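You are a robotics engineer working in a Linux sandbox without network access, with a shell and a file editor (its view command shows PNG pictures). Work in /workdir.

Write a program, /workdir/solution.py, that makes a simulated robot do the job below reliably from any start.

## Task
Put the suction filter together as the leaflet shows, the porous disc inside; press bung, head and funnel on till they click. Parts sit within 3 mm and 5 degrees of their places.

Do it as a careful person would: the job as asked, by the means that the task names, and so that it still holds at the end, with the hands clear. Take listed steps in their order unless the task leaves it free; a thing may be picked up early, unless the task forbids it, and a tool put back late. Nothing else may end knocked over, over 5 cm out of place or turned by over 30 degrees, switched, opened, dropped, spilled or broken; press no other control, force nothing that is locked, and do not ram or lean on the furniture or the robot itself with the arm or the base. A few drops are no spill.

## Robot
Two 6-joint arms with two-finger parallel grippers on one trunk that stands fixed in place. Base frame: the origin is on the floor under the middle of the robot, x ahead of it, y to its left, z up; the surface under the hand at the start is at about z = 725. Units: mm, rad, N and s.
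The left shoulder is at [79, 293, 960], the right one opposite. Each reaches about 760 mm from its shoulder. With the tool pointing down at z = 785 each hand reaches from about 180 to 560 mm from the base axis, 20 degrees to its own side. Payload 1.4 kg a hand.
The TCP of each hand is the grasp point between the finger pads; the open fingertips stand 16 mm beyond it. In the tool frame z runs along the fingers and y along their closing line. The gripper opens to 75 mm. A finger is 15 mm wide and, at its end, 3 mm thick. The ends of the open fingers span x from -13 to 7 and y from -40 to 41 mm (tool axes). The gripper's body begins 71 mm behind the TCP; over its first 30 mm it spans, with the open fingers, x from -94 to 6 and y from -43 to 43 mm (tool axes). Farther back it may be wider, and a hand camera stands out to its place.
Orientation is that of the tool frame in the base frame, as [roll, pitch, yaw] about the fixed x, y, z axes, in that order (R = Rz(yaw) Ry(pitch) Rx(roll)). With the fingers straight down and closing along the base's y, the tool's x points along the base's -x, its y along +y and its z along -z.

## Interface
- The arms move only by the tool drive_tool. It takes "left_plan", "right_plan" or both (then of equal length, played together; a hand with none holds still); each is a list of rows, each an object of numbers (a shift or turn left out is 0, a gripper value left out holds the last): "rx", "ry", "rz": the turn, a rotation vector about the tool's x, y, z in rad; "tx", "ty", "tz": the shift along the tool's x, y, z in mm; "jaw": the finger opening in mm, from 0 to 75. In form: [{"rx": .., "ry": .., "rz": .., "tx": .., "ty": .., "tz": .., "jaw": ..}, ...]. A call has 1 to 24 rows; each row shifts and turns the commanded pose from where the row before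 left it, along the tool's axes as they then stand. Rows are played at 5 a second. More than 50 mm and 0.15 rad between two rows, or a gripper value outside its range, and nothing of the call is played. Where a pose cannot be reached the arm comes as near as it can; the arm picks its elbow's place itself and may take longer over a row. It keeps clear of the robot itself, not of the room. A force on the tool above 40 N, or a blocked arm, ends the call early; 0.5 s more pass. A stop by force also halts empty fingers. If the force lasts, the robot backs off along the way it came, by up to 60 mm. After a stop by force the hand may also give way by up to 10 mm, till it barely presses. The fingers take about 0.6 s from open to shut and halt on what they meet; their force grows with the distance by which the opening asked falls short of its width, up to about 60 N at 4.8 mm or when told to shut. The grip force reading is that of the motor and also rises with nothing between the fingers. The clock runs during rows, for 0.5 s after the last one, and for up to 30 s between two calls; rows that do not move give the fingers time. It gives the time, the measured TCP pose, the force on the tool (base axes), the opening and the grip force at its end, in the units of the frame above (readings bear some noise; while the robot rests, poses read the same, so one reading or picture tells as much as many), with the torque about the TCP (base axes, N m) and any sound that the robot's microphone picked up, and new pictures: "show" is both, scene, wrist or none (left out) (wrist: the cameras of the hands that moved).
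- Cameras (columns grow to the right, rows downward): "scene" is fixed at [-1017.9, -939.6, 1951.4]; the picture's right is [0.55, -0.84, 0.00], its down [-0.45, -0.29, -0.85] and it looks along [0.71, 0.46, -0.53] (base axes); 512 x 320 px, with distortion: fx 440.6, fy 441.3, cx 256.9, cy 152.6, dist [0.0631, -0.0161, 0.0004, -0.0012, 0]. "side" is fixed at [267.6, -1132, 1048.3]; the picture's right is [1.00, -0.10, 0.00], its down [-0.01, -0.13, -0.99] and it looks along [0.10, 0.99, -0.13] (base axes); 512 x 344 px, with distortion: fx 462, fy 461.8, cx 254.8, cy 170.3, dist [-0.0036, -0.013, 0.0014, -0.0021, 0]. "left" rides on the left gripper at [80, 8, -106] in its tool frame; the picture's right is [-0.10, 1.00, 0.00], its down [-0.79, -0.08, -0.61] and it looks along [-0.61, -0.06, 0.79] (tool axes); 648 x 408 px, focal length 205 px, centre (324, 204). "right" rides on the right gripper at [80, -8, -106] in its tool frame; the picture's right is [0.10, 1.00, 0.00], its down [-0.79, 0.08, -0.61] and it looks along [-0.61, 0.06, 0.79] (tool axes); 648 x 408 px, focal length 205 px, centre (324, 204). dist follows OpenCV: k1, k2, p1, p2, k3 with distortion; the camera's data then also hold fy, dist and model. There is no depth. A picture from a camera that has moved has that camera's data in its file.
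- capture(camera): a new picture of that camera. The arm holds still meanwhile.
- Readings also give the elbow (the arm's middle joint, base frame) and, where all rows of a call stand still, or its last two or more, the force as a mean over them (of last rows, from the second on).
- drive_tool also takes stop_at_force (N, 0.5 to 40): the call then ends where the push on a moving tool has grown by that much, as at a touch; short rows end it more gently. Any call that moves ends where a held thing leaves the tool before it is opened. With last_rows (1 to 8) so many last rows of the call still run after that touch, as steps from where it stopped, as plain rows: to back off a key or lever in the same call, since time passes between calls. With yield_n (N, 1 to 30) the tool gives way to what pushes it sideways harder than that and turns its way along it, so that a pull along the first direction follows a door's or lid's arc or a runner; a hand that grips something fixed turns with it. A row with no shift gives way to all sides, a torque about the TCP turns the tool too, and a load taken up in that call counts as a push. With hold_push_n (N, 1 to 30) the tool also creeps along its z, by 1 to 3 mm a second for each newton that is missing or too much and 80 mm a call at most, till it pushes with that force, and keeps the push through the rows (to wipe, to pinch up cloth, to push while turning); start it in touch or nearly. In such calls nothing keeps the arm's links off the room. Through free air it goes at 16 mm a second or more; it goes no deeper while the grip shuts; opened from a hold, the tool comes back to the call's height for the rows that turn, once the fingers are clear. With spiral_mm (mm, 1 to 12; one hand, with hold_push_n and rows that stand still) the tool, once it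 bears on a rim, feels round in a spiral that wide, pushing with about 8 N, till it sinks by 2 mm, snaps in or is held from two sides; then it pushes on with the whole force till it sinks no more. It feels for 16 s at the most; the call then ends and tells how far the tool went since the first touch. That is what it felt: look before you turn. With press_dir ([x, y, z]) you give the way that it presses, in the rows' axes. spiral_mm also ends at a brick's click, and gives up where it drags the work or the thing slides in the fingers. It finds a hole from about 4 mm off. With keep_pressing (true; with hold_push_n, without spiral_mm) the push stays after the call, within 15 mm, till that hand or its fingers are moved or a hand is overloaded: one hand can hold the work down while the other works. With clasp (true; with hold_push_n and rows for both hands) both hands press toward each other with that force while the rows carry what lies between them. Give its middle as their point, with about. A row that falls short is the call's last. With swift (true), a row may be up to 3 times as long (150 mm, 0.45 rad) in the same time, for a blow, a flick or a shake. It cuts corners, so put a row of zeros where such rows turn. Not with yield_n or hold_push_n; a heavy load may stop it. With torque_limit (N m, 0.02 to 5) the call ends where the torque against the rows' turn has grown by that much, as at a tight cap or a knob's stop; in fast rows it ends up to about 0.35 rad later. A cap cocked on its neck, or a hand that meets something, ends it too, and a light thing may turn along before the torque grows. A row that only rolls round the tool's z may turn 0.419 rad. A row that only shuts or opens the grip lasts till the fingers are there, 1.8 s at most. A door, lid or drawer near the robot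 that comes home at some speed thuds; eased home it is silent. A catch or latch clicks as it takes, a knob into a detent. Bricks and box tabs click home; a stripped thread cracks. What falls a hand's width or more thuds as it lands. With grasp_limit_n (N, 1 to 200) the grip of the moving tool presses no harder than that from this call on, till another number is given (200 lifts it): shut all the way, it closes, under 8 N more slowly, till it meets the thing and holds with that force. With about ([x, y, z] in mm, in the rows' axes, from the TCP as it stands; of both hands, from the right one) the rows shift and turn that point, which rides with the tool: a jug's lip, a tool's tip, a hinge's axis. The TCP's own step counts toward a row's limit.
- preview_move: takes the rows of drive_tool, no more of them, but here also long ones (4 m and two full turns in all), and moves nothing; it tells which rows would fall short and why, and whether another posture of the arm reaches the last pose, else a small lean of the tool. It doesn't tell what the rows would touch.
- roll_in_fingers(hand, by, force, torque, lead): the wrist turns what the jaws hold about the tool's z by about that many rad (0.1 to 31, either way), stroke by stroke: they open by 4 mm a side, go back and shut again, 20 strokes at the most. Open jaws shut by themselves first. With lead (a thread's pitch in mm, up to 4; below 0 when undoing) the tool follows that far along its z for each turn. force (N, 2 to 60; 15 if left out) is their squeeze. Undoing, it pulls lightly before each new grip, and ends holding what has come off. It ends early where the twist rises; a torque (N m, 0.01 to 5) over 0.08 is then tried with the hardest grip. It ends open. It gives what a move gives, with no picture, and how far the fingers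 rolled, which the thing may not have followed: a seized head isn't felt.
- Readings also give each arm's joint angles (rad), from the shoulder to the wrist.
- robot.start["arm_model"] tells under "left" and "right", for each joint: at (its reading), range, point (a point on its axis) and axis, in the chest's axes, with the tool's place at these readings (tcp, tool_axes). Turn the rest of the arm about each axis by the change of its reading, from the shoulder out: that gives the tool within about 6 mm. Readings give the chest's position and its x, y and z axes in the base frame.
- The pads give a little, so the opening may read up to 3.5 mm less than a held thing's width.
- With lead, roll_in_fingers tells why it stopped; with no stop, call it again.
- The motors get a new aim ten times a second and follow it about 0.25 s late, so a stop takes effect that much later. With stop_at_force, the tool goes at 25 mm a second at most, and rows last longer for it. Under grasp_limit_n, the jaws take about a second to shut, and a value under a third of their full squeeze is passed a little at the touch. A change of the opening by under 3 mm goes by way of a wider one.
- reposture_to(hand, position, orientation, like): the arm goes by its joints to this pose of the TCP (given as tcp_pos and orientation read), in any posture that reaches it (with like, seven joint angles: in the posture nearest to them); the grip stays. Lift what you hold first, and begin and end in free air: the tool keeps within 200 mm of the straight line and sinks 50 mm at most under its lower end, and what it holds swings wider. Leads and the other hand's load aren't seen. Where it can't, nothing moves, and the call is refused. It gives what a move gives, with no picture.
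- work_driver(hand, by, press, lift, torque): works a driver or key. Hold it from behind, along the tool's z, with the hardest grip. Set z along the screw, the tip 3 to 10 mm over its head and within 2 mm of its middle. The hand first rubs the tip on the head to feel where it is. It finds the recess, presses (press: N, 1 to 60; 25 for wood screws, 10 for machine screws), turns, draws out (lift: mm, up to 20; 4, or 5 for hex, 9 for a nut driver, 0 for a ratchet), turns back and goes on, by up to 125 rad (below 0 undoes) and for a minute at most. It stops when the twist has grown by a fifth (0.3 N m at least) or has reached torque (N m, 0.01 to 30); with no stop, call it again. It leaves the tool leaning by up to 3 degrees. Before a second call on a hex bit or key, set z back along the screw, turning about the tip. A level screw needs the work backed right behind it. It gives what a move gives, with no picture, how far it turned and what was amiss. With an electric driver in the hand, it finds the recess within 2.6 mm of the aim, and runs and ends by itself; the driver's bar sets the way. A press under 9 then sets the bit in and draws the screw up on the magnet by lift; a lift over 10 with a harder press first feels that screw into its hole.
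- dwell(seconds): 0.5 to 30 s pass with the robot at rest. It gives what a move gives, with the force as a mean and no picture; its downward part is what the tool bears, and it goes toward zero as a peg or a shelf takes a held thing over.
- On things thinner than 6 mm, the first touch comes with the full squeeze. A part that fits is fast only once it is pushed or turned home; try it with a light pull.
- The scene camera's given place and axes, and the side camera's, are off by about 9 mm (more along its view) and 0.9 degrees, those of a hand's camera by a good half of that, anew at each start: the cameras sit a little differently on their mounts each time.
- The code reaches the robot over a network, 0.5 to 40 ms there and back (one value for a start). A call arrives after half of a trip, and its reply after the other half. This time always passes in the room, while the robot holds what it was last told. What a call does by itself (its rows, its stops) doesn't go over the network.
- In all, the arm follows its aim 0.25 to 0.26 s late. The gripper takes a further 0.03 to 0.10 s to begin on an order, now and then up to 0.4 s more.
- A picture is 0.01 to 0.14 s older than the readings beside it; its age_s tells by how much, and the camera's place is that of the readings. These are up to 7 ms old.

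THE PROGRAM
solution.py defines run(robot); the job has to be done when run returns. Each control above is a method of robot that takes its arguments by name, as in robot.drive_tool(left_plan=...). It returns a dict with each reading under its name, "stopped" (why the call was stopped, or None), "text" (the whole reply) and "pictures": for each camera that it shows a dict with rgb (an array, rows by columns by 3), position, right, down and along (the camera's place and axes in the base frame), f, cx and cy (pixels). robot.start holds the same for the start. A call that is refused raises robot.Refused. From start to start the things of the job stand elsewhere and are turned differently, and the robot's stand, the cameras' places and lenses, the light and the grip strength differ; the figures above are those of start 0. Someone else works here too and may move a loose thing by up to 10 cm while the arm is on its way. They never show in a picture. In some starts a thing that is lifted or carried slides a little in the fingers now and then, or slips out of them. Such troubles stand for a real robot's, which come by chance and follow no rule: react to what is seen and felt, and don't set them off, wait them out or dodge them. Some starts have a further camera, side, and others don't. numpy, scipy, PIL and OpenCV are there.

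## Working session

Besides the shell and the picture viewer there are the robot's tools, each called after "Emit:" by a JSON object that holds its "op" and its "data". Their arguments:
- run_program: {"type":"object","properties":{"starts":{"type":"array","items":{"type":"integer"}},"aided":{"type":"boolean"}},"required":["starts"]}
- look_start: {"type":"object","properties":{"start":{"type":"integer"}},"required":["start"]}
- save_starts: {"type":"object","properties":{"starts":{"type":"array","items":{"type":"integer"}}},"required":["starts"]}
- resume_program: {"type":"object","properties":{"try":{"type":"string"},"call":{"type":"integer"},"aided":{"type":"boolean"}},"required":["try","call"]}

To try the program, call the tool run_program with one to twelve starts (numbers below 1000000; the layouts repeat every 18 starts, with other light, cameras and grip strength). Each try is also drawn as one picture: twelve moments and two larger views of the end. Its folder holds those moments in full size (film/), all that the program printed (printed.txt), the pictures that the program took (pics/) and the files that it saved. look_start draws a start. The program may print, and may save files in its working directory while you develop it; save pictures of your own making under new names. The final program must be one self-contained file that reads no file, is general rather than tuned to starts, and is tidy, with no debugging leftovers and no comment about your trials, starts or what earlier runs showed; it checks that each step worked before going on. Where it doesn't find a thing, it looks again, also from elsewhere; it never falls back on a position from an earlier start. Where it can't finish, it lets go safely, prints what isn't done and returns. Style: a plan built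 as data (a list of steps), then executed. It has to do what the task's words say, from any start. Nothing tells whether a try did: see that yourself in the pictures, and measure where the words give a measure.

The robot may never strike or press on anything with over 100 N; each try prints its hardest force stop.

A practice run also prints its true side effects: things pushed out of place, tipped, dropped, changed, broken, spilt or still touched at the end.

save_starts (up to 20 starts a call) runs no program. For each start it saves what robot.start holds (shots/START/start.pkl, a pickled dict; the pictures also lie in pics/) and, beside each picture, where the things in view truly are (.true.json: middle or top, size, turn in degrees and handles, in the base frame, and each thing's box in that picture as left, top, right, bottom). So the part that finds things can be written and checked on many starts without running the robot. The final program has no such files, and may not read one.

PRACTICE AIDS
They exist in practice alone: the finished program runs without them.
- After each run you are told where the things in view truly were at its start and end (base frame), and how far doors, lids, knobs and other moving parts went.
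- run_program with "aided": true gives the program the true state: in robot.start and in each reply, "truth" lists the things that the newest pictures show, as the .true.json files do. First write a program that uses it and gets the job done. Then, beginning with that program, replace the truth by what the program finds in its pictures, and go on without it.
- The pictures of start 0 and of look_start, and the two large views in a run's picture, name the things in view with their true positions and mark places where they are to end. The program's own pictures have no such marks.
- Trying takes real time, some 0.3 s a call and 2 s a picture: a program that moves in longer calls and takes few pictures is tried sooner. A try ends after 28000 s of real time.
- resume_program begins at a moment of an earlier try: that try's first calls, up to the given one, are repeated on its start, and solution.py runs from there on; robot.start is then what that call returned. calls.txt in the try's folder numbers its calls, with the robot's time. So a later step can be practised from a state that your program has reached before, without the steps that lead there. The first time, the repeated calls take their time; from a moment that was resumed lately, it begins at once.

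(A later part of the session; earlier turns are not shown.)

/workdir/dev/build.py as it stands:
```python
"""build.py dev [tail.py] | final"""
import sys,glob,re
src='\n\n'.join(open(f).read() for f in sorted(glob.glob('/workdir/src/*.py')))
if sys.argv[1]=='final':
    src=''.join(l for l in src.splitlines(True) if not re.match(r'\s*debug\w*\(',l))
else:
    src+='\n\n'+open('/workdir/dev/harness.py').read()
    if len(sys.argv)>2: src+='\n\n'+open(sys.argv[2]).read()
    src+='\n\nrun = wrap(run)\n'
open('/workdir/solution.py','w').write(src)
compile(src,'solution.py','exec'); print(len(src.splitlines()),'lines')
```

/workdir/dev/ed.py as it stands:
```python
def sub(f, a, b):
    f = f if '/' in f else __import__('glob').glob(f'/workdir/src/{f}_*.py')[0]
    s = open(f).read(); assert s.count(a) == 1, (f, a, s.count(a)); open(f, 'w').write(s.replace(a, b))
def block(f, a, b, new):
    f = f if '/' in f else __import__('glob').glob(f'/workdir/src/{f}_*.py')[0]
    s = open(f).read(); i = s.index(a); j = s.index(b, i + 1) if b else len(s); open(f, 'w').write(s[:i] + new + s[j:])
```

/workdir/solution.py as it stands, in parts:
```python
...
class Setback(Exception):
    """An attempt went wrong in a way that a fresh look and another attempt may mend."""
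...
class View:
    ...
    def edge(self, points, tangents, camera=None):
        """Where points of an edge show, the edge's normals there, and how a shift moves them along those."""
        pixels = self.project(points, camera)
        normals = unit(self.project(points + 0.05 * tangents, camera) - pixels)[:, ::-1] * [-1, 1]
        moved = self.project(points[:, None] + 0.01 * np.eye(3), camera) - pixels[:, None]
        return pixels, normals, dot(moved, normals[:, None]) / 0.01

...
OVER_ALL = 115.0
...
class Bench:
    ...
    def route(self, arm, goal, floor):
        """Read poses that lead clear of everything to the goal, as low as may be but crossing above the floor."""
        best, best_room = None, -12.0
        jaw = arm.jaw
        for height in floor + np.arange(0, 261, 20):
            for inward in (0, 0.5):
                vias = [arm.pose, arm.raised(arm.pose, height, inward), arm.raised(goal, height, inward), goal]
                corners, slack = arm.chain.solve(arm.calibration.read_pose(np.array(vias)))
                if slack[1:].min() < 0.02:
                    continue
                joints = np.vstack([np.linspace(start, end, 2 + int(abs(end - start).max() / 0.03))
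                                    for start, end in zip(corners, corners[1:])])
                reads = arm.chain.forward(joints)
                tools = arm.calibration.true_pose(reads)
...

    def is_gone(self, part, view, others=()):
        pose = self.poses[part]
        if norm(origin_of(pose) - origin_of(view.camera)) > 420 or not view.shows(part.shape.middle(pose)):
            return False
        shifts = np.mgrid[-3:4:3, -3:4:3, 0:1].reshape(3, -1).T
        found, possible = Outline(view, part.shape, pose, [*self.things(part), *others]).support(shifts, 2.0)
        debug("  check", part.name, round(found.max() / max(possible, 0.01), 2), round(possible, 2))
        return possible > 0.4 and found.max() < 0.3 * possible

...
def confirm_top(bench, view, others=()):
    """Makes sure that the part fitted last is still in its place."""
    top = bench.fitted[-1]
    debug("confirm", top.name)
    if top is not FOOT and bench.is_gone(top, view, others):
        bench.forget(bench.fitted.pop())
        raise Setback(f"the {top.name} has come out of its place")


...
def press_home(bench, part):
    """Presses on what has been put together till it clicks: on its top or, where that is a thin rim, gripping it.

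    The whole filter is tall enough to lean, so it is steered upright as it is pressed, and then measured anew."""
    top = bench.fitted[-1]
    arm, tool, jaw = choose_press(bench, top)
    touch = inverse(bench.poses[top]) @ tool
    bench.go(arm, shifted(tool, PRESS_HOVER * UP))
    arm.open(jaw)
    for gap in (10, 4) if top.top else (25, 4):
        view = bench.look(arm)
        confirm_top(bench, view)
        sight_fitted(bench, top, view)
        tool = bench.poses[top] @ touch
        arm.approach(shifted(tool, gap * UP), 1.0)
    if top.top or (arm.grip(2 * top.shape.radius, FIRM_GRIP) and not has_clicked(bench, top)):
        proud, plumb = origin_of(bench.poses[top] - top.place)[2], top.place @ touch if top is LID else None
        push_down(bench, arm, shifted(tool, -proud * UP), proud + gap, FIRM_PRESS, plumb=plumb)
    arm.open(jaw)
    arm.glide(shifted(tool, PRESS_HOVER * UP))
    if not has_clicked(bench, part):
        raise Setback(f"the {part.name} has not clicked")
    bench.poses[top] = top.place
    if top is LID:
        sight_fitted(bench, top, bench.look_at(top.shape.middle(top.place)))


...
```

```bash
cd /workdir && cat > /tmp/e7.py <<'EOF'
from ed import *
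sub('e', """    def is_gone(self, part, view, others=()):
""", """    def is_gone(self, part, view, others=(), share=0.3):
        \"\"\"Whether the view ought to show a good deal of the part's outline, but bears out less than that share.\"\"\"
""")
sub('e', "return possible > 0.4 and found.max() < 0.3 * possible", "return possible > share + 0.1 and found.max() < share * possible")
sub('g', "bench.is_gone(top, view, others):", "bench.is_gone(top, view, others, share=0.4):")
EOF
PYTHONPATH=dev python /tmp/e7.py; python dev/build.py final && python dev/lint.py; cp solution.py /tmp/final_backup2.py; awk 'length>120' solution.py | wc -l; grep -n -i 'debug\|truth\|open(\|start [0-9]\|trial\|TODO' solution.py | grep -v 'arm.open\|def open'; sed -n 30,330p solution.py
```

```text
1770 lines
[]
0
    """An attempt went wrong in a way that a fresh look and another attempt may mend."""


# ---------------------------------------------------------------------------------------------- geometry

def norm(v):
    return np.linalg.norm(v, axis=-1)


def dot(a, b):
    return (a * b).sum(-1)


def unit(v):
    return v / (norm(v)[..., None] + 1e-12)


def turn(rotvec):
    """Rotation matrices of rotation vectors."""
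    rotvec = np.array(rotvec, float)
    return Rotation.from_rotvec(rotvec.reshape(-1, 3)).as_matrix().reshape(rotvec.shape + (3,))


def rotvec_of(matrix):
    return Rotation.from_matrix(matrix.reshape(-1, 3, 3)).as_rotvec().reshape(matrix.shape[:-1])


def angle_between(a, b):
    return np.arctan2(norm(np.cross(a, b)), dot(a, b))


def swing(a, b):
    """The least rotation that takes the direction a to b."""
    return turn(unit(np.cross(a, b) + [0, 1e-9, 0]) * angle_between(a, b)[..., None])


def frame(axes=np.eye(3), origin=(0, 0, 0)):
    """Homogeneous transforms; both arguments may be batches."""
    origin = np.asarray(origin, float)
    pose = np.zeros(np.broadcast_shapes(axes.shape[:-2], origin.shape[:-1]) + (4, 4))
    pose[..., :3, :3], pose[..., :3, 3], pose[..., 3, 3] = axes, origin, 1
    return pose


def origin_of(pose):
    return pose[..., :3, 3]


def axes_of(pose):
    return pose[..., :3, :3]


def axis_of(pose):
    return pose[..., :3, 2]


def inverse(pose):
    return np.linalg.inv(pose)


def carry(pose, points):
    """Points (n, 3) given in a frame, or in each of a batch of frames, as seen from outside."""
    return points @ np.swapaxes(axes_of(pose), -1, -2) + origin_of(pose)[..., None, :]


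def shifted(pose, by):
    return frame(axes_of(pose), origin_of(pose) + by)


def nudged(pose, change):
    """The pose turned about its own origin by change[:3] and shifted by change[3:], in outer axes."""
    return frame(turn(change[..., :3]) @ axes_of(pose), origin_of(pose) + change[..., 3:])


def change_between(start, end):
    """The change with which nudged() takes start to end."""
    spin = rotvec_of(axes_of(end) @ np.swapaxes(axes_of(start), -1, -2))
    return np.concatenate([spin, origin_of(end) - origin_of(start)], -1)


def pointing_down(heading, lean):
    """Tool axes with the fingers down, then leant so that they point that far toward the heading."""
    heading, lean = np.asarray(heading, float)[..., None], np.asarray(lean, float)[..., None]
    return turn(heading * UP) @ turn(lean * [0, -1, 0]) @ np.diag([-1.0, 1.0, -1.0])


def box_distance(points, middle, half):
    """Signed distance to a box, in as many dimensions as the points have."""
    beyond = abs(points - middle) - half
    return norm(np.maximum(beyond, 0)) + np.minimum(beyond.max(-1), 0)


def ground_height(points):
    """Height of the table, the board or the foot's plate under the points."""
    on_board = (abs(points[..., :2]) < BOARD_HALF).all(-1)
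    on_foot = (abs(points[..., :2] - FOOT_AT[:2]) < FOOT_HALF).all(-1)
    return np.where(on_foot, FOOT_TOP, on_board * BOARD_TOP)


# -------------------------------------------------------------------------------------------- kinematics

class Chain:
    """One arm as its motors read it, in the base frame: a waist, three parallel joints and a wrist."""

    def __init__(self, model, chest):
        self.live = norm(np.array(model["axis"])) > 0.5
        self.at = np.array(model["at"])[self.live]
        self.limits = np.array(model["range"])[self.live]
        self.points = np.array(model["point"])[self.live] + chest
        self.axes = unit(np.array(model["axis"])[self.live])
        self.tool = frame(turn(rotvec_of(np.array(model["tool_axes"]).T)), np.array(model["tcp"]) + chest)

    def links(self, joints):
        """How far each link has moved from where the model has it."""
        spins = turn((joints - self.at)[..., None] * self.axes)
        steps = frame(spins, self.points - (spins @ self.points[..., None])[..., 0])
        moved = [steps[..., 0, :, :]]
        for index in range(1, 6):
            moved.append(moved[-1] @ steps[..., index, :, :])
        return moved

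    def forward(self, joints):
        return self.links(joints)[-1] @ self.tool

    def solve(self, pose):
        """The joints for tool poses, and how far (rad) they are from their ends and from a straight elbow."""
        waist, yaw_axis, roll_axis = self.points[0], self.axes[4], self.axes[5]
        wrist0 = self.points[5] + roll_axis * dot(self.points[4] - self.points[5], roll_axis)
        moved = pose @ inverse(self.tool)
        wrist = carry(moved, wrist0[None])[..., 0, :]
        out0, out = np.cross(self.axes[1], UP), unit((wrist - waist) * [1, 1, 0])
        heading = np.arctan2(np.cross(out0, out)[..., 2], dot(out0, out))

        def flat(vector, outward=out0):
            return dot(vector, outward) + 1j * vector[..., 2]

        upper, fore = flat(self.points[2] - self.points[1]), flat(self.points[3] - self.points[2])
        pitch = np.angle(flat(axes_of(moved) @ roll_axis, out) / flat(roll_axis))
        reach = (flat(wrist - waist, out) - flat(self.points[1] - waist)
                 - flat(wrist0 - self.points[3]) * np.exp(1j * pitch))
        cosine = (abs(reach) ** 2 + abs(upper) ** 2 - abs(fore) ** 2) / (2 * abs(reach) * abs(upper))
        shoulder = np.angle(reach / upper * np.exp(1j * np.arccos(np.clip(cosine, -1, 1))))
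        elbow = np.angle((reach - upper * np.exp(1j * shoulder)) / fore)
        arm = turn(heading[..., None] * UP) @ turn(-pitch[..., None] * self.axes[1])
        rest = np.swapaxes(arm, -1, -2) @ axes_of(moved)
        third = np.cross(yaw_axis, roll_axis)
        yaw = np.arctan2(dot(third, rest @ roll_axis), dot(roll_axis, rest @ roll_axis))
        roll = np.arctan2(dot(third, yaw_axis @ rest), dot(yaw_axis, yaw_axis @ rest))
        joints = self.at + np.stack([heading * self.axes[0, 2], -shoulder, shoulder - elbow, elbow - pitch,
                                     yaw, roll], -1)
        middle = self.limits.mean(1)
        joints = (joints - middle + np.pi) % (2 * np.pi) - np.pi + middle
        return joints, np.minimum(self.slack(joints), (0.985 * (abs(upper) + abs(fore)) - abs(reach)) / 240)

    def slack(self, joints):
        return np.minimum(joints - self.limits[:, 0], self.limits[:, 1] - joints).min(-1)


class Calibration:
    """Learns, from sightings of the board, where a tool truly is for a given reading.

    The unknowns are the joints' offsets, the joints' gains, the stand of the arm and the seat of the hand."""

    SPREAD = np.r_[np.array([1, 1.5, 1.5, 3.5, 2.5, 2.5]) * DEG, [0.008] * 6,
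                   np.array([0.8, 1, 4]) * DEG, 35, 35, 8, [0.25 * DEG] * 3, [0.8] * 3]
    JITTER = np.diag(np.r_[[0.14 * DEG] * 3, [0.6] * 3] ** 2)

    def __init__(self, chain, base=frame()):
        self.chain, self.base = chain, base
        self.values = np.zeros(len(self.SPREAD))
        self.covariance = np.eye(len(self.SPREAD))
        self.sightings = []

    def stand(self, values):
        """The pose of the robot's base."""
        waist = frame(origin=self.chain.points[0])
        return self.base @ nudged(waist, (values * self.SPREAD)[..., 12:18]) @ inverse(waist)

    def corrections(self, joints, values):
        """The transforms that go before and after a read pose to make it the true one."""
        offset, gain, _, seat = np.split(values * self.SPREAD, 4, -1)
        bent = self.chain.forward(joints + offset + gain * (joints - self.chain.at))
        return self.stand(values) @ bent @ inverse(self.chain.forward(joints)), nudged(frame(), seat)

    def true_pose(self, read, values=None):
        before, after = self.corrections(self.chain.solve(read)[0], self.values if values is None else values)
        return before @ read @ after

    def read_pose(self, true):
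        joints = self.chain.at
        for _ in range(3):
            before, after = self.corrections(joints, self.values)
            read = inverse(before) @ true @ inverse(after)
            joints = self.chain.solve(read)[0]
        return read

    def linearised(self, reads, mount):
        """The camera's poses for readings, and how they change with the unknowns."""
        cameras = self.true_pose(reads) @ mount
        varied = self.true_pose(reads, (self.values + 1e-3 * np.eye(len(self.values)))[:, None]) @ mount
        return cameras, change_between(cameras, varied).transpose(1, 2, 0) / 1e-3

    def predict(self, read, mount):
        """The camera's pose for a reading, with its covariance."""
        (camera,), (slope,) = self.linearised(read[None], mount)
        return camera, slope @ self.covariance @ slope.T + self.JITTER

    def learn(self, read, mount, sighting):
        camera, rows, targets = sighting
        whiten = np.linalg.inv(np.linalg.cholesky(np.eye(6) + rows @ self.JITTER @ rows.T))
        self.sightings.append((read, camera, whiten @ rows, whiten @ targets))
        reads, seen, rows, targets = map(np.array, zip(*self.sightings))
        for step in range(4):
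            cameras, slopes = self.linearised(reads, mount)
            misses = (rows @ change_between(seen, cameras)[..., None])[..., 0] - targets
            trust = 1 / np.sqrt(1 + (step > 1) * dot(misses, misses) / 40)
            slope = (rows @ slopes * trust[:, None, None]).reshape(-1, len(self.values))
            self.covariance = np.linalg.inv(slope.T @ slope + np.eye(len(self.values)))
            self.values = self.values - self.covariance @ (slope.T @ (misses * trust[:, None]).ravel() + self.values)


# ------------------------------------------------------------------------------------------------ shapes

RED, BLUE, YELLOW, CREAM, WHITE, STEEL, GREEN, NAVY, DULL_BLUE, DULL_YELLOW, DULL_CREAM = range(11)
# For each colour of a surface, how it may show in shade or under a sheen.
DULLED = np.array([RED, DULL_BLUE, DULL_YELLOW, DULL_CREAM, WHITE, STEEL, GREEN, NAVY])


class Shape:
    """A solid of revolution about z. Its profile is a list of (radius, height), with the colour where a new
    one begins, that runs outward along the underside, up the outside and back inward."""

    def __init__(self, *profile):
        self.corners = np.array([corner[:2] for corner in profile], float)
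        self.colours = np.zeros(len(profile), int)
        for index, corner in enumerate(profile):
            if len(corner) > 2:
                self.colours[index:] = corner[2]
        self.runs = np.roll(self.corners, -1, 0) - self.corners
        self.normals = unit(self.runs[:, ::-1] * [1, -1])
        self.radius, self.height = self.corners.max(0)
        rings = [(r, z, a) for r, z in self.corners if r > 0
                 for a in np.linspace(0, 2 * np.pi, max(14, int(2 * r)), endpoint=False)]
        r, z, a = np.array(rings).T
        self.rims = np.c_[r * np.cos(a), r * np.sin(a), z]
        self.rim_tangents = np.c_[-np.sin(a), np.cos(a), 0 * a]

    def middle(self, pose):
        return origin_of(pose) + axis_of(pose) * self.height / 2

    def contour(self, eye):
        """Points and tangents of the rims, and of the outline of the walls as seen from the eye."""
        points, tangents = [self.rims], [self.rim_tangents]
        for corner, run, normal in zip(self.corners, self.runs, self.normals):
            if normal[0] < 0.3 or norm(run) < 3:
                continue
            cosine = (dot(normal, corner) - normal[1] * eye[2]) / (normal[0] * norm(eye[:2]))
            if abs(cosine) >= 1:
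                continue
            count = int(norm(run) / 3)
            places = corner + run * (np.arange(count)[:, None] + 0.5) / count + 0.02 * normal
            for angle in np.arctan2(eye[1], eye[0]) + np.arccos(cosine) * np.array([-1, 1]):
                plane = np.array([[np.cos(angle), np.sin(angle), 0], UP])
                points.append(places @ plane)
                tangents.append(np.tile(unit(run) @ plane, (count, 1)))
        return np.vstack(points), np.vstack(tangents)

    def cast(self, eye, rays):
        """How far unit rays from the eye run till they meet the shape, and the colour there (-1: none)."""
        across, along = self.normals.T
        level = dot(self.normals, self.corners) - along * eye[2]
        a = across ** 2 * (1 - rays[:, 2:] ** 2) - (along * rays[:, 2:]) ** 2 + 1e-15
        b = across ** 2 * (rays[:, :2] @ eye[:2])[:, None] + level * along * rays[:, 2:]
        c = across ** 2 * dot(eye[:2], eye[:2]) - level ** 2
        root = np.sqrt(np.maximum(b * b - a * c, 0))
        ranges = np.stack([-b - root, -b + root]) / a
        x, y, z = (eye[k] + ranges * rays[:, k:k + 1] for k in range(3))
        r, z = np.hypot(x, y) - self.corners[:, 0], z - self.corners[:, 1]
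        share = (r * self.runs[:, 0] + z * self.runs[:, 1]) / dot(self.runs, self.runs)
        met = (abs(r * across + z * along) < 0.005) & (share >= 0) & (share <= 1) & (ranges > 0)
        ranges = np.where(met, ranges, np.inf).min(0)
        nearest = ranges.min(1)
        return nearest, np.where(np.isfinite(nearest), self.colours[ranges.argmin(1)], -1)

    def distance(self, pose, points):
        """Signed distance from the cylinders that the outer walls enclose."""
        local = (points - origin_of(pose)) @ axes_of(pose)
        flat = np.stack([np.hypot(local[..., 0], local[..., 1]), local[..., 2]], -1)
        return np.min([box_distance(flat, [0, z + rise / 2], [r + max(flare, 0), rise / 2])
                       for (r, z), (flare, rise) in zip(self.corners, self.runs) if rise > 0], 0)

    def resting(self, middles, axis):
        """Poses with that axis in which the shape touches the ground, its middle over the given places."""
        poses = frame(swing(UP, axis), middles * [1, 1, 0] - axis * self.height / 2)
        rims = carry(poses, self.rims[::2] * [0.94, 0.94, 1])
        return shifted(poses, (ground_height(rims) - rims[..., 2]).max(-1)[..., None] * UP)


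# ---------------------------------------------------------------------------------------------- pictures

# Outlines of the left hand's open fingers as its camera sees them, in tool axes; the right hand mirrors them.
```

Emit:
{"op": "run_program", "data": {"starts": [9007,9008,9009,9010,9011,9012,90013,180014,270015,360016,450017,540000]}}

```text
start 9007: the program ran to its end; ended at 601 s after 359 calls; force stops 0; side effects: none; picture: runs/059_start9007/film.png
truly, at the start (base frame, mm): porous disc middle [340.0, 194.0, 739.0], turned -103.0 degrees; funnel lid middle [301.0, 49.0, 744.0], turned -63.0 degrees; rubber bung middle [574.0, 196.0, 744.0], turned 126.0 degrees; filter head middle [352.0, -203.0, 761.0], turned 9.0 degrees; filter funnel middle [357.0, 314.0, 767.0], turned -33.0 degrees; filter set board middle [430.0, 40.0, 743.0], turned -90.0 degrees; suction foot middle [457.0, 40.0, 762.0], turned -90.0 degrees
truly, at the end (base frame, mm): porous disc middle [455.0, 40.0, 832.0], turned -63.0 degrees; funnel lid middle [456.0, 39.0, 907.0], turned -2.0 degrees; rubber bung middle [455.0, 40.0, 790.0], turned 148.0 degrees; filter head middle [455.0, 40.0, 804.0], turned 28.0 degrees; filter funnel middle [456.0, 39.0, 864.0], turned -104.0 degrees; folded teal t-shirt middle [424.0, -519.0, 754.0], turned -89.0 degrees; folded teal t-shirt middle [441.0, -514.0, 734.0], turned -91.0 degrees
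Could not put the head into the bung this time: the right arm was stopped (stopped in row 16 (right hand): the held thing left the tool; the commanded pose is now the measured one).
Could not press the filter straight this time: the lid has not clicked.
The suction filter is put together.

start 9008: the program ran to its end; ended at 426 s after 247 calls; force stops 0; side effects: none; picture: runs/059_start9008/film.png
truly, at the start (base frame, mm): porous disc middle [311.0, -17.0, 738.0], turned 105.0 degrees; funnel lid middle [441.0, -204.0, 747.0], turned -141.0 degrees; rubber bung middle [299.0, 127.0, 743.0], turned 156.0 degrees; filter head middle [284.0, -199.0, 753.0], turned -158.0 degrees; filter funnel middle [450.0, 329.0, 762.0], turned -64.0 degrees; suction foot middle [457.0, 40.0, 762.0], turned -90.0 degrees; filter set board middle [430.0, 40.0, 743.0], turned -90.0 degrees; folded teal t-shirt middle [424.0, -519.0, 754.0], turned -89.0 degrees; folded teal t-shirt middle [441.0, -514.0, 734.0], turned -91.0 degrees
truly, at the end (base frame, mm): porous disc middle [455.0, 40.0, 832.0], turned -151.0 degrees; funnel lid middle [455.0, 40.0, 907.0], turned -112.0 degrees; rubber bung middle [455.0, 40.0, 790.0], turned -165.0 degrees; filter head middle [455.0, 40.0, 804.0], turned 172.0 degrees; filter funnel middle [455.0, 40.0, 864.0], turned -95.0 degrees; folded teal t-shirt middle [424.0, -519.0, 754.0], turned -89.0 degrees; folded teal t-shirt middle [441.0, -514.0, 734.0], turned -91.0 degrees
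The suction filter is put together.

start 9009: the program ran to its end; ended at 2170 s after 992 calls; force stops 0; side effects: none; picture: runs/059_start9009/film.png
truly, at the start (base frame, mm): porous disc middle [363.0, 324.0, 731.0], turned 30.0 degrees; funnel lid middle [292.0, -155.0, 743.0], turned -31.0 degrees; rubber bung middle [316.0, -40.0, 747.0], turned 126.0 degrees; filter head middle [552.0, 79.0, 753.0], turned -92.0 degrees; filter funnel middle [508.0, 253.0, 770.0], turned 122.0 degrees; filter set board middle [430.0, 40.0, 743.0], turned -90.0 degrees; suction foot middle [457.0, 40.0, 762.0], turned -90.0 degrees; suction filter leaflet middle [713.0, 161.0, 858.0], turned -95.0 degrees
truly, at the end (base frame, mm): porous disc middle [456.0, 40.0, 832.0], turned -50.0 degrees; funnel lid middle [58.0, -169.0, 60.0], turned -42.0 degrees; rubber bung middle [455.0, 40.0, 790.0], turned 155.0 degrees; filter head middle [455.0, 40.0, 804.0], turned -111.0 degrees; filter funnel middle [456.0, 40.0, 864.0], turned 102.0 degrees; folded teal t-shirt middle [424.0, -519.0, 754.0], turned -89.0 degrees; folded teal t-shirt middle [441.0, -514.0, 734.0], turned -91.0 degrees
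Could not put the lid on the funnel this time: the left arm was stopped (stopped in row 13 (left hand): the held thing left the tool; the commanded pose is now the measured one).
The lid is no longer where it was.
Could not put the lid on the funnel this time: something has been moved.
Could not put the lid on the funnel this time: the lid is nowhere to be seen.
Could not put the lid on the funnel this time: the lid is nowhere to be seen.
Could not put the lid on the funnel this time: the lid is nowhere to be seen.
Could not put the lid on the funnel this time: the lid is nowhere to be seen.
Could not put the lid on the funnel this time: the lid is nowhere to be seen.
Could not put the lid on the funnel this time: the lid is nowhere to be seen.
Could not put the lid on the funnel this time: the lid is nowhere to be seen.
Could not put the lid on the funnel this time: the lid is nowhere to be seen.
Could not put the lid on the funnel this time: the lid is nowhere to be seen.
Could not put the lid on the funnel this time: the lid is nowhere to be seen.
Could not put the lid on the funnel this time: the lid is nowhere to be seen.
Could not put the lid on the funnel this time: the lid is nowhere to be seen.
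Not done: put the lid on the funnel; press the filter straight.

start 9010: the program ran to its end; ended at 416 s after 238 calls; force stops 0; side effects: none; picture: runs/059_start9010/film.png
truly, at the start (base frame, mm): porous disc middle [389.0, 355.0, 735.0], turned 149.0 degrees; funnel lid middle [431.0, -41.0, 747.0], turned 69.0 degrees; rubber bung middle [336.0, 224.0, 744.0], turned 102.0 degrees; filter head middle [331.0, -156.0, 753.0], turned -64.0 degrees; filter funnel middle [511.0, 324.0, 770.0], turned 106.0 degrees; filter set board middle [480.0, 90.0, 743.0], turned -90.0 degrees; suction foot middle [507.0, 90.0, 762.0], turned -90.0 degrees
truly, at the end (base frame, mm): porous disc middle [505.0, 90.0, 832.0], turned 78.0 degrees; funnel lid middle [506.0, 90.0, 907.0], turned 80.0 degrees; rubber bung middle [505.0, 90.0, 790.0], turned 8.0 degrees; filter head middle [505.0, 90.0, 804.0], turned -33.0 degrees; filter funnel middle [505.0, 90.0, 864.0], turned 86.0 degrees; folded teal t-shirt middle [474.0, -469.0, 754.0], turned -89.0 degrees; folded teal t-shirt middle [491.0, -464.0, 734.0], turned -91.0 degrees
The suction filter is put together.

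start 9011: the program ran to its end; ended at 496 s after 286 calls; force stops 0; side effects: none; picture: runs/059_start9011/film.png
truly, at the start (base frame, mm): porous disc middle [510.0, 181.0, 735.0], turned 88.0 degrees; funnel lid middle [420.0, -181.0, 747.0], turned 93.0 degrees; rubber bung middle [241.0, 83.0, 744.0], turned -87.0 degrees; filter head middle [283.0, -19.0, 761.0], turned 51.0 degrees; filter funnel middle [327.0, 225.0, 770.0], turned 117.0 degrees; suction foot middle [407.0, 40.0, 762.0], turned -90.0 degrees; filter set board middle [380.0, 40.0, 743.0], turned -90.0 degrees; suction filter leaflet middle [689.0, 62.0, 858.0], turned -88.0 degrees
truly, at the end (base frame, mm): porous disc middle [405.0, 40.0, 832.0], turned 50.0 degrees; funnel lid middle [406.0, 41.0, 907.0], turned 128.0 degrees; rubber bung middle [405.0, 40.0, 790.0], turned 118.0 degrees; filter head middle [406.0, 40.0, 804.0], turned 81.0 degrees; filter funnel middle [406.0, 40.0, 864.0], turned 137.0 degrees; folded teal t-shirt middle [374.0, -519.0, 754.0], turned -89.0 degrees; folded teal t-shirt middle [391.0, -514.0, 734.0], turned -91.0 degrees; suction foot middle [407.0, 40.0, 762.0], turned -90.0 degrees
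The suction filter is put together.

start 9012: the program ran to its end; ended at 599 s after 349 calls; force stops 0; side effects: none; picture: runs/059_start9012/film.png
truly, at the start (base frame, mm): porous disc middle [294.0, 190.0, 731.0], turned 90.0 degrees; funnel lid middle [276.0, 75.0, 739.0], turned 113.0 degrees; rubber bung middle [330.0, 296.0, 747.0], turned -34.0 degrees; filter head middle [423.0, -172.0, 753.0], turned 61.0 degrees; filter funnel middle [521.0, 325.0, 770.0], turned 30.0 degrees; suction foot middle [457.0, 90.0, 762.0], turned -90.0 degrees; filter set board middle [430.0, 90.0, 743.0], turned -90.0 degrees
truly, at the end (base frame, mm): porous disc middle [456.0, 90.0, 832.0], turned -39.0 degrees; funnel lid middle [455.0, 90.0, 907.0], turned 152.0 degrees; rubber bung middle [455.0, 90.0, 790.0], turned -31.0 degrees; filter head middle [456.0, 90.0, 804.0], turned 140.0 degrees; filter funnel middle [456.0, 90.0, 864.0], turned 0.0 degrees; folded teal t-shirt middle [424.0, -469.0, 754.0], turned -89.0 degrees; folded teal t-shirt middle [441.0, -464.0, 734.0], turned -91.0 degrees; suction foot middle [457.0, 90.0, 762.0], turned -90.0 degrees; filter set board middle [430.0, 90.0, 743.0], turned -90.0 degrees
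Could not put the head into the bung this time: the right arm was stopped (stopped in row 11 (right hand): the held thing left the tool; the commanded pose is now the measured one).
The head is no longer where it was.
Could not put the head into the bung this time: something has been moved.
Could not put the head into the bung this time: the right arm was stopped (stopped in row 8 (right hand): the held thing left the tool; the commanded pose is now the measured one).
The suction filter is put together.

start 90013: the program ran to its end; ended at 440 s after 259 calls; force stops 0; side effects: none; picture: runs/059_start90013/film.png
truly, at the start (base frame, mm): porous disc middle [297.0, 137.0, 735.0], turned 133.0 degrees; funnel lid middle [351.0, -165.0, 747.0], turned -143.0 degrees; rubber bung middle [507.0, 217.0, 747.0], turned 104.0 degrees; filter head middle [317.0, -70.0, 761.0], turned -163.0 degrees; filter funnel middle [447.0, 108.0, 770.0], turned 77.0 degrees; suction foot middle [457.0, -10.0, 762.0], turned -90.0 degrees; filter set board middle [430.0, -10.0, 743.0], turned -90.0 degrees
truly, at the end (base frame, mm): porous disc middle [456.0, -9.0, 832.0], turned 48.0 degrees; funnel lid middle [456.0, -10.0, 907.0], turned -143.0 degrees; rubber bung middle [455.0, -10.0, 790.0], turned 83.0 degrees; filter head middle [456.0, -10.0, 804.0], turned 178.0 degrees; filter funnel middle [456.0, -10.0, 864.0], turned 86.0 degrees; folded teal t-shirt middle [424.0, -569.0, 754.0], turned -89.0 degrees; folded teal t-shirt middle [441.0, -564.0, 734.0], turned -91.0 degrees
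The suction filter is put together.

start 180014: the program ran to its end; ended at 421 s after 258 calls; force stops 0; side effects: none; picture: runs/059_start180014/film.png
truly, at the start (base frame, mm): porous disc middle [321.0, 113.0, 739.0], turned 100.0 degrees; funnel lid middle [375.0, -312.0, 747.0], turned 14.0 degrees; rubber bung middle [395.0, 132.0, 747.0], turned 132.0 degrees; filter head middle [469.0, 83.0, 761.0], turned 174.0 degrees; filter funnel middle [318.0, -136.0, 770.0], turned -85.0 degrees; suction foot middle [457.0, -110.0, 762.0], turned -90.0 degrees; filter set board middle [430.0, -110.0, 743.0], turned -90.0 degrees; suction filter leaflet middle [694.0, -133.0, 858.0], turned -84.0 degrees
truly, at the end (base frame, mm): porous disc middle [456.0, -110.0, 832.0], turned 70.0 degrees; funnel lid middle [455.0, -110.0, 907.0], turned 53.0 degrees; rubber bung middle [455.0, -110.0, 790.0], turned 111.0 degrees; filter head middle [456.0, -110.0, 804.0], turned 164.0 degrees; filter funnel middle [456.0, -110.0, 864.0], turned -104.0 degrees; folded teal t-shirt middle [424.0, -669.0, 754.0], turned -89.0 degrees; folded teal t-shirt middle [441.0, -664.0, 734.0], turned -91.0 degrees; filter set board middle [430.0, -110.0, 743.0], turned -90.0 degrees; suction foot middle [457.0, -110.0, 762.0], turned -90.0 degrees
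The suction filter is put together.

start 270015: the program ran to its end; ended at 435 s after 260 calls; force stops 0; side effects: none; picture: runs/059_start270015/film.png
truly, at the start (base frame, mm): porous disc middle [446.0, 183.0, 739.0], turned 177.0 degrees; funnel lid middle [334.0, -184.0, 747.0], turned 66.0 degrees; rubber bung middle [493.0, -28.0, 747.0], turned 180.0 degrees; filter head middle [273.0, -304.0, 761.0], turned -155.0 degrees; filter funnel middle [243.0, -61.0, 767.0], turned 82.0 degrees; suction foot middle [407.0, -60.0, 762.0], turned -90.0 degrees; filter set board middle [380.0, -60.0, 743.0], turned -90.0 degrees; suction filter leaflet middle [677.0, -110.0, 858.0], turned -89.0 degrees
truly, at the end (base frame, mm): porous disc middle [406.0, -60.0, 832.0], turned 148.0 degrees; funnel lid middle [405.0, -60.0, 907.0], turned 67.0 degrees; rubber bung middle [405.0, -60.0, 790.0], turned -161.0 degrees; filter head middle [405.0, -60.0, 804.0], turned 176.0 degrees; filter funnel middle [405.0, -60.0, 864.0], turned -148.0 degrees; folded teal t-shirt middle [374.0, -619.0, 754.0], turned -89.0 degrees; folded teal t-shirt middle [391.0, -614.0, 734.0], turned -91.0 degrees; suction foot middle [407.0, -60.0, 762.0], turned -90.0 degrees; filter set board middle [380.0, -60.0, 743.0], turned -90.0 degrees
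truly, parts that move: brown sample box left side turns from 90 (shut) to 0 (open) degrees: 0 at the start, 0 to 0 on the way, 0 at the end; brown sample box left back ear turns from 90 (shut) to 0 (open) degrees: 0 at the start, 0 to 0 on the way, 0 at the end; brown sample box left front ear turns from 90 (shut) to 0 (open) degrees: 0 at the start, 0 to 0 on the way, 0 at the end; brown sample box left lid wing turns from 90 (shut) to 0 (open) degrees: 0 at the start, 0 to 0 on the way, 0 at the end
Could not put the bung into the foot this time: the bung lies otherwise than it seemed from afar.
The funnel is no longer where it was.
Could not put the funnel on the head this time: something has been moved.
The suction filter is put together.

start 360016: the program ran to its end; ended at 481 s after 282 calls; force stops 0; side effects: none; picture: runs/059_start360016/film.png
truly, at the start (base frame, mm): porous disc middle [396.0, 94.0, 735.0], turned 117.0 degrees; funnel lid middle [389.0, -87.0, 739.0], turned -175.0 degrees; rubber bung middle [464.0, -86.0, 747.0], turned 9.0 degrees; filter head middle [377.0, -304.0, 753.0], turned 161.0 degrees; filter funnel middle [560.0, 134.0, 770.0], turned 47.0 degrees; filter set board middle [530.0, -60.0, 743.0], turned -90.0 degrees; suction foot middle [557.0, -60.0, 762.0], turned -90.0 degrees
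truly, at the end (base frame, mm): porous disc middle [556.0, -60.0, 832.0], turned 129.0 degrees; funnel lid middle [556.0, -60.0, 907.0], turned -175.0 degrees; rubber bung middle [555.0, -60.0, 790.0], turned 18.0 degrees; filter head middle [556.0, -60.0, 804.0], turned 161.0 degrees; filter funnel middle [556.0, -60.0, 864.0], turned 28.0 degrees; folded teal t-shirt middle [524.0, -619.0, 754.0], turned -89.0 degrees; folded teal t-shirt middle [541.0, -614.0, 734.0], turned -91.0 degrees
The suction filter is put together.

start 450017: the program ran to its end; ended at 566 s after 322 calls; force stops 0; side effects: none; picture: runs/059_start450017/film.png
truly, at the start (base frame, mm): porous disc middle [517.0, -17.0, 731.0], turned -144.0 degrees; funnel lid middle [376.0, -270.0, 745.0], turned 96.0 degrees; rubber bung middle [229.0, 96.0, 746.0], turned -100.0 degrees; filter head middle [255.0, -74.0, 753.0], turned -134.0 degrees; filter funnel middle [450.0, 181.0, 770.0], turned 78.0 degrees; suction foot middle [407.0, -10.0, 762.0], turned -90.0 degrees; filter set board middle [380.0, -10.0, 743.0], turned -90.0 degrees; suction filter leaflet middle [651.0, 28.0, 858.0], turned -91.0 degrees
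truly, at the end (base frame, mm): porous disc middle [405.0, -10.0, 832.0], turned -124.0 degrees; funnel lid middle [406.0, -10.0, 907.0], turned 175.0 degrees; rubber bung middle [405.0, -10.0, 790.0], turned -8.0 degrees; filter head middle [406.0, -10.0, 804.0], turned 13.0 degrees; filter funnel middle [406.0, -10.0, 864.0], turned 57.0 degrees; folded teal t-shirt middle [374.0, -569.0, 754.0], turned -89.0 degrees; folded teal t-shirt middle [391.0, -564.0, 734.0], turned -91.0 degrees
truly, parts that move: brown sample box left lid wing turns from 90 (shut) to 0 (open) degrees: 0 at the start, 0 to 0 on the way, 0 at the end; brown sample box left front ear turns from 90 (shut) to 0 (open) degrees: 0 at the start, 0 to 0 on the way, 0 at the end; brown sample box left side turns from 90 (shut) to 0 (open) degrees: 0 at the start, 0 to 0 on the way, 0 at the end; brown sample box left back ear turns from 90 (shut) to 0 (open) degrees: 0 at the start, 0 to 0 on the way, 0 at the end
The head is no longer where it was.
Could not put the head into the bung this time: something has been moved.
The suction filter is put together.

start 540000: the program ran to its end; ended at 450 s after 265 calls; force stops 0; side effects: none; picture: runs/059_start540000/film.png
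truly, at the start (base frame, mm): porous disc middle [286.0, -27.0, 731.0], turned 170.0 degrees; funnel lid middle [364.0, -186.0, 747.0], turned 78.0 degrees; rubber bung middle [484.0, 229.0, 747.0], turned -126.0 degrees; filter head middle [535.0, -143.0, 761.0], turned 152.0 degrees; filter funnel middle [299.0, 176.0, 768.0], turned 101.0 degrees; suction foot middle [457.0, 40.0, 762.0], turned -90.0 degrees; filter set board middle [430.0, 40.0, 743.0], turned -90.0 degrees; suction filter leaflet middle [729.0, -31.0, 858.0], turned -93.0 degrees
truly, at the end (base frame, mm): porous disc middle [456.0, 41.0, 832.0], turned -178.0 degrees; funnel lid middle [455.0, 41.0, 908.0], turned 64.0 degrees; rubber bung middle [455.0, 40.0, 790.0], turned -146.0 degrees; filter head middle [455.0, 40.0, 804.0], turned -168.0 degrees; filter funnel middle [455.0, 41.0, 864.0], turned 161.0 degrees; folded teal t-shirt middle [424.0, -519.0, 754.0], turned -89.0 degrees; folded teal t-shirt middle [441.0, -514.0, 734.0], turned -91.0 degrees
The suction filter is put together.
```

```bash
cd /workdir && ls runs/059_start9009/pics | grep png | sed -n 55,100p | tr '\n' ' '; ls runs/059_start9009/film; sed -n 195,275p runs/059_start9009/calls.txt | tr '\n' ';' | cut -c1-3000
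```

```text
234_left.png 250_left.png 254_left.png 257_left.png 266_left.png 272_left.png 275_left.png 279_left.png 288_left.png 291_left.png 296_right.png 301_left.png 307_right.png 312_left.png 316_left.png 321_right.png 327_left.png 332_right.png 337_left.png 343_right.png 348_left.png 354_right.png 359_left.png 364_right.png 370_left.png 375_right.png 381_left.png 386_right.png 391_left.png 396_right.png 402_left.png 407_right.png 412_left.png 418_right.png 423_left.png 428_right.png 433_left.png 439_right.png 444_left.png 449_right.png 455_left.png 460_right.png 465_left.png 470_right.png 476_left.png 481_right.png 00_0s.png
01_67s.png
02_127s.png
03_199s.png
04_315s.png
05_486s.png
06_753s.png
07_927s.png
08_1152s.png
09_1423s.png
10_1853s.png
11_2170s.png
195 325.8 s drive_tool;196 328.1 s drive_tool;197 330.0 s drive_tool;198 332.0 s drive_tool;199 332.9 s drive_tool;200 334.8 s drive_tool;201 336.7 s drive_tool;202 338.6 s drive_tool;203 340.6 s drive_tool;204 341.9 s drive_tool;205 343.3 s drive_tool;206 344.6 s drive_tool;207 345.9 s drive_tool;208 347.3 s drive_tool;209 348.8 s drive_tool;210 350.4 s drive_tool;211 352.1 s drive_tool;212 353.6 s drive_tool;213 355.8 s drive_tool;214 356.7 s drive_tool;215 357.1 s preview_move;216 358.2 s drive_tool;217 359.1 s drive_tool;218 360.1 s drive_tool;219 362.3 s drive_tool;220 364.2 s drive_tool;221 365.2 s drive_tool;222 367.8 s drive_tool;223 369.5 s drive_tool;224 370.9 s drive_tool;225 372.6 s drive_tool;226 374.7 s drive_tool;227 375.4 s preview_move;228 378.8 s drive_tool;229 379.7 s drive_tool;230 382.2 s drive_tool;231 382.2 s preview_move;232 383.6 s drive_tool;233 386.1 s drive_tool;234 388.1 s drive_tool;235 389.0 s drive_tool;236 391.6 s drive_tool;237 392.5 s drive_tool;238 394.6 s drive_tool;239 396.3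 s drive_tool;240 398.4 s drive_tool;241 399.4 s drive_tool;242 399.8 s preview_move;243 402.8 s drive_tool;244 403.9 s drive_tool;245 405.1 s drive_tool;246 405.1 s preview_move;247 409.0 s drive_tool;248 410.4 s drive_tool;249 411.3 s drive_tool;250 412.3 s preview_move;251 414.9 s drive_tool;252 415.8 s drive_tool;253 417.4 s preview_move;254 420.3 s drive_tool;255 420.3 s preview_move;256 422.5 s drive_tool;257 423.4 s drive_tool;258 425.0 s preview_move;259 427.1 s drive_tool;260 427.2 s preview_move;261 429.9 s drive_tool;262 430.9 s drive_tool;263 437.1 s preview_move;264 439.8 s drive_tool;265 439.9 s preview_move;266 444.6 s drive_tool;267 445.5 s drive_tool;268 447.1 s preview_move;269 451.9 s drive_tool;270 451.9 s preview_move;271 455.7 s drive_tool;272 456.6 s drive_tool;273 460.1 s preview_move;274 462.6 s drive_tool;275 463.6 s drive_tool;
```

View /workdir/runs/059_start9009/film.png

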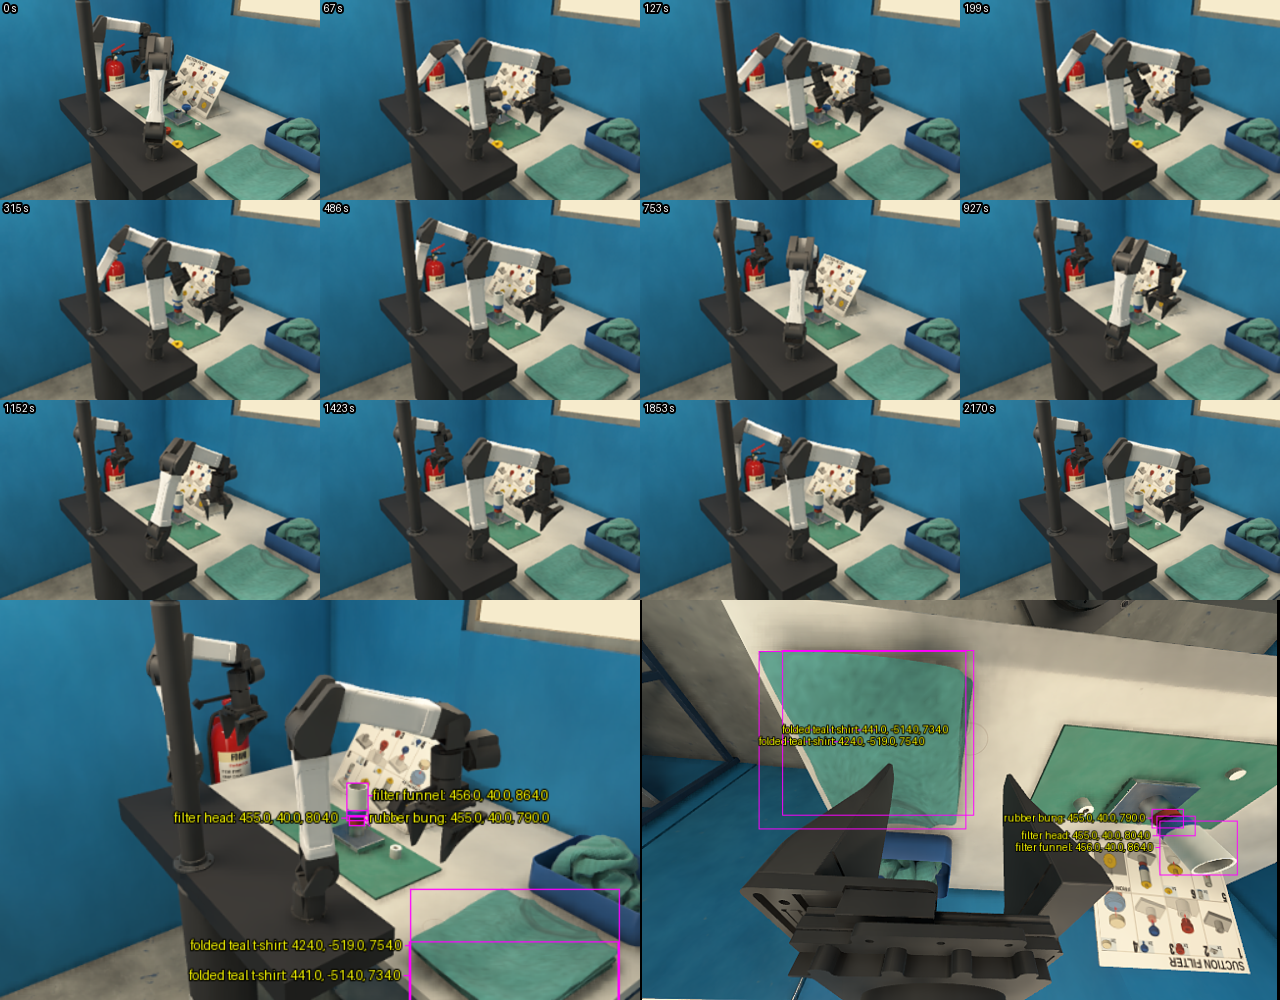

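```bash
cd /workdir && python - <<'EOF'
import cv2,numpy as np
n=['254_left','266_left','275_left','279_left','288_left','291_left','296_right','301_left','307_right']
ims=[]
for k in n:
    im=cv2.imread(f'runs/059_start9009/pics/{k}.png')[::-1,::-1].copy(); im=cv2.resize(im,None,fx=.75,fy=.75,interpolation=cv2.INTER_AREA); cv2.putText(im,k,(4,16),0,.5,(0,255,255),1); ims.append(im)
cv2.imwrite('v/a.png',np.vstack([np.hstack(ims[i:i+3]) for i in (0,3,6)]))
EOF
```

```text
(no output)
```

View /workdir/v/a.png

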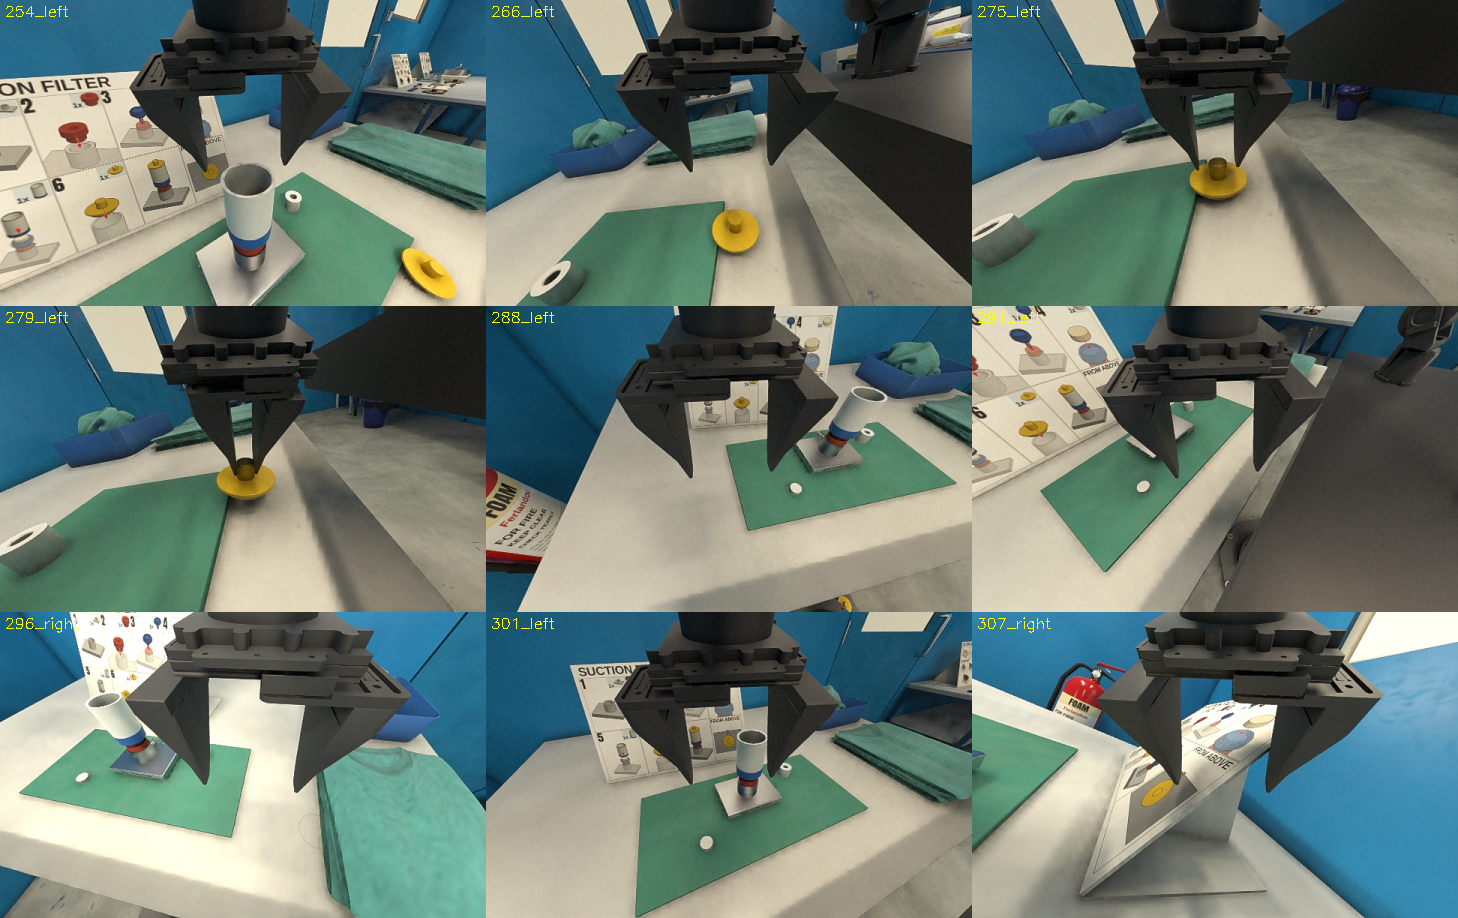

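```bash
cd /workdir && cat > /tmp/e8.py <<'EOF'
from ed import *
sub('e', '''as low as may be but crossing above the floor."""
''', '''as low as may be but crossing above the floor.

        A part that has to be lifted high rises, if there is room, away from the table's edge."""
''')
sub('e', "for inward in (0, 0.5):", "for inward in (0.5, 0) if arm.held and height > OVER_ALL else (0, 0.5):")
sub('g', 'raise Setback(f"the {part.name} has not clicked")', 'raise Setback("a joint has not clicked")')
EOF
PYTHONPATH=dev python /tmp/e8.py; python dev/build.py dev; (time python dev/mock.py '[9,0,3,17]') 2>&1 | grep -v 'miss\|push\|check' | tail -30 | cut -c1-160; python dev/build.py final && python dev/lint.py; awk 'length>120' solution.py | wc -l
```

```text
1848 lines
== 9
The suction filter is put together.
  on ['foot', 'bung', 'head', 'disc', 'funnel', 'lid'] 4 hits 0 calls 214 t 292 cpu 43
== 0
The suction filter is put together.
  on ['foot', 'bung', 'head', 'disc', 'funnel', 'lid'] 4 hits 0 calls 221 t 311 cpu 44
== 3
The suction filter is put together.
  on ['foot', 'bung', 'head', 'disc', 'funnel', 'lid'] 4 hits 0 calls 217 t 302 cpu 44
== 17
The suction filter is put together.
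  on ['foot', 'bung', 'head', 'disc', 'funnel', 'lid'] 4 hits 0 calls 254 t 369 cpu 53

real	3m5.574s
user	2m59.266s
sys	0m2.281s
1772 lines
[]
0
```

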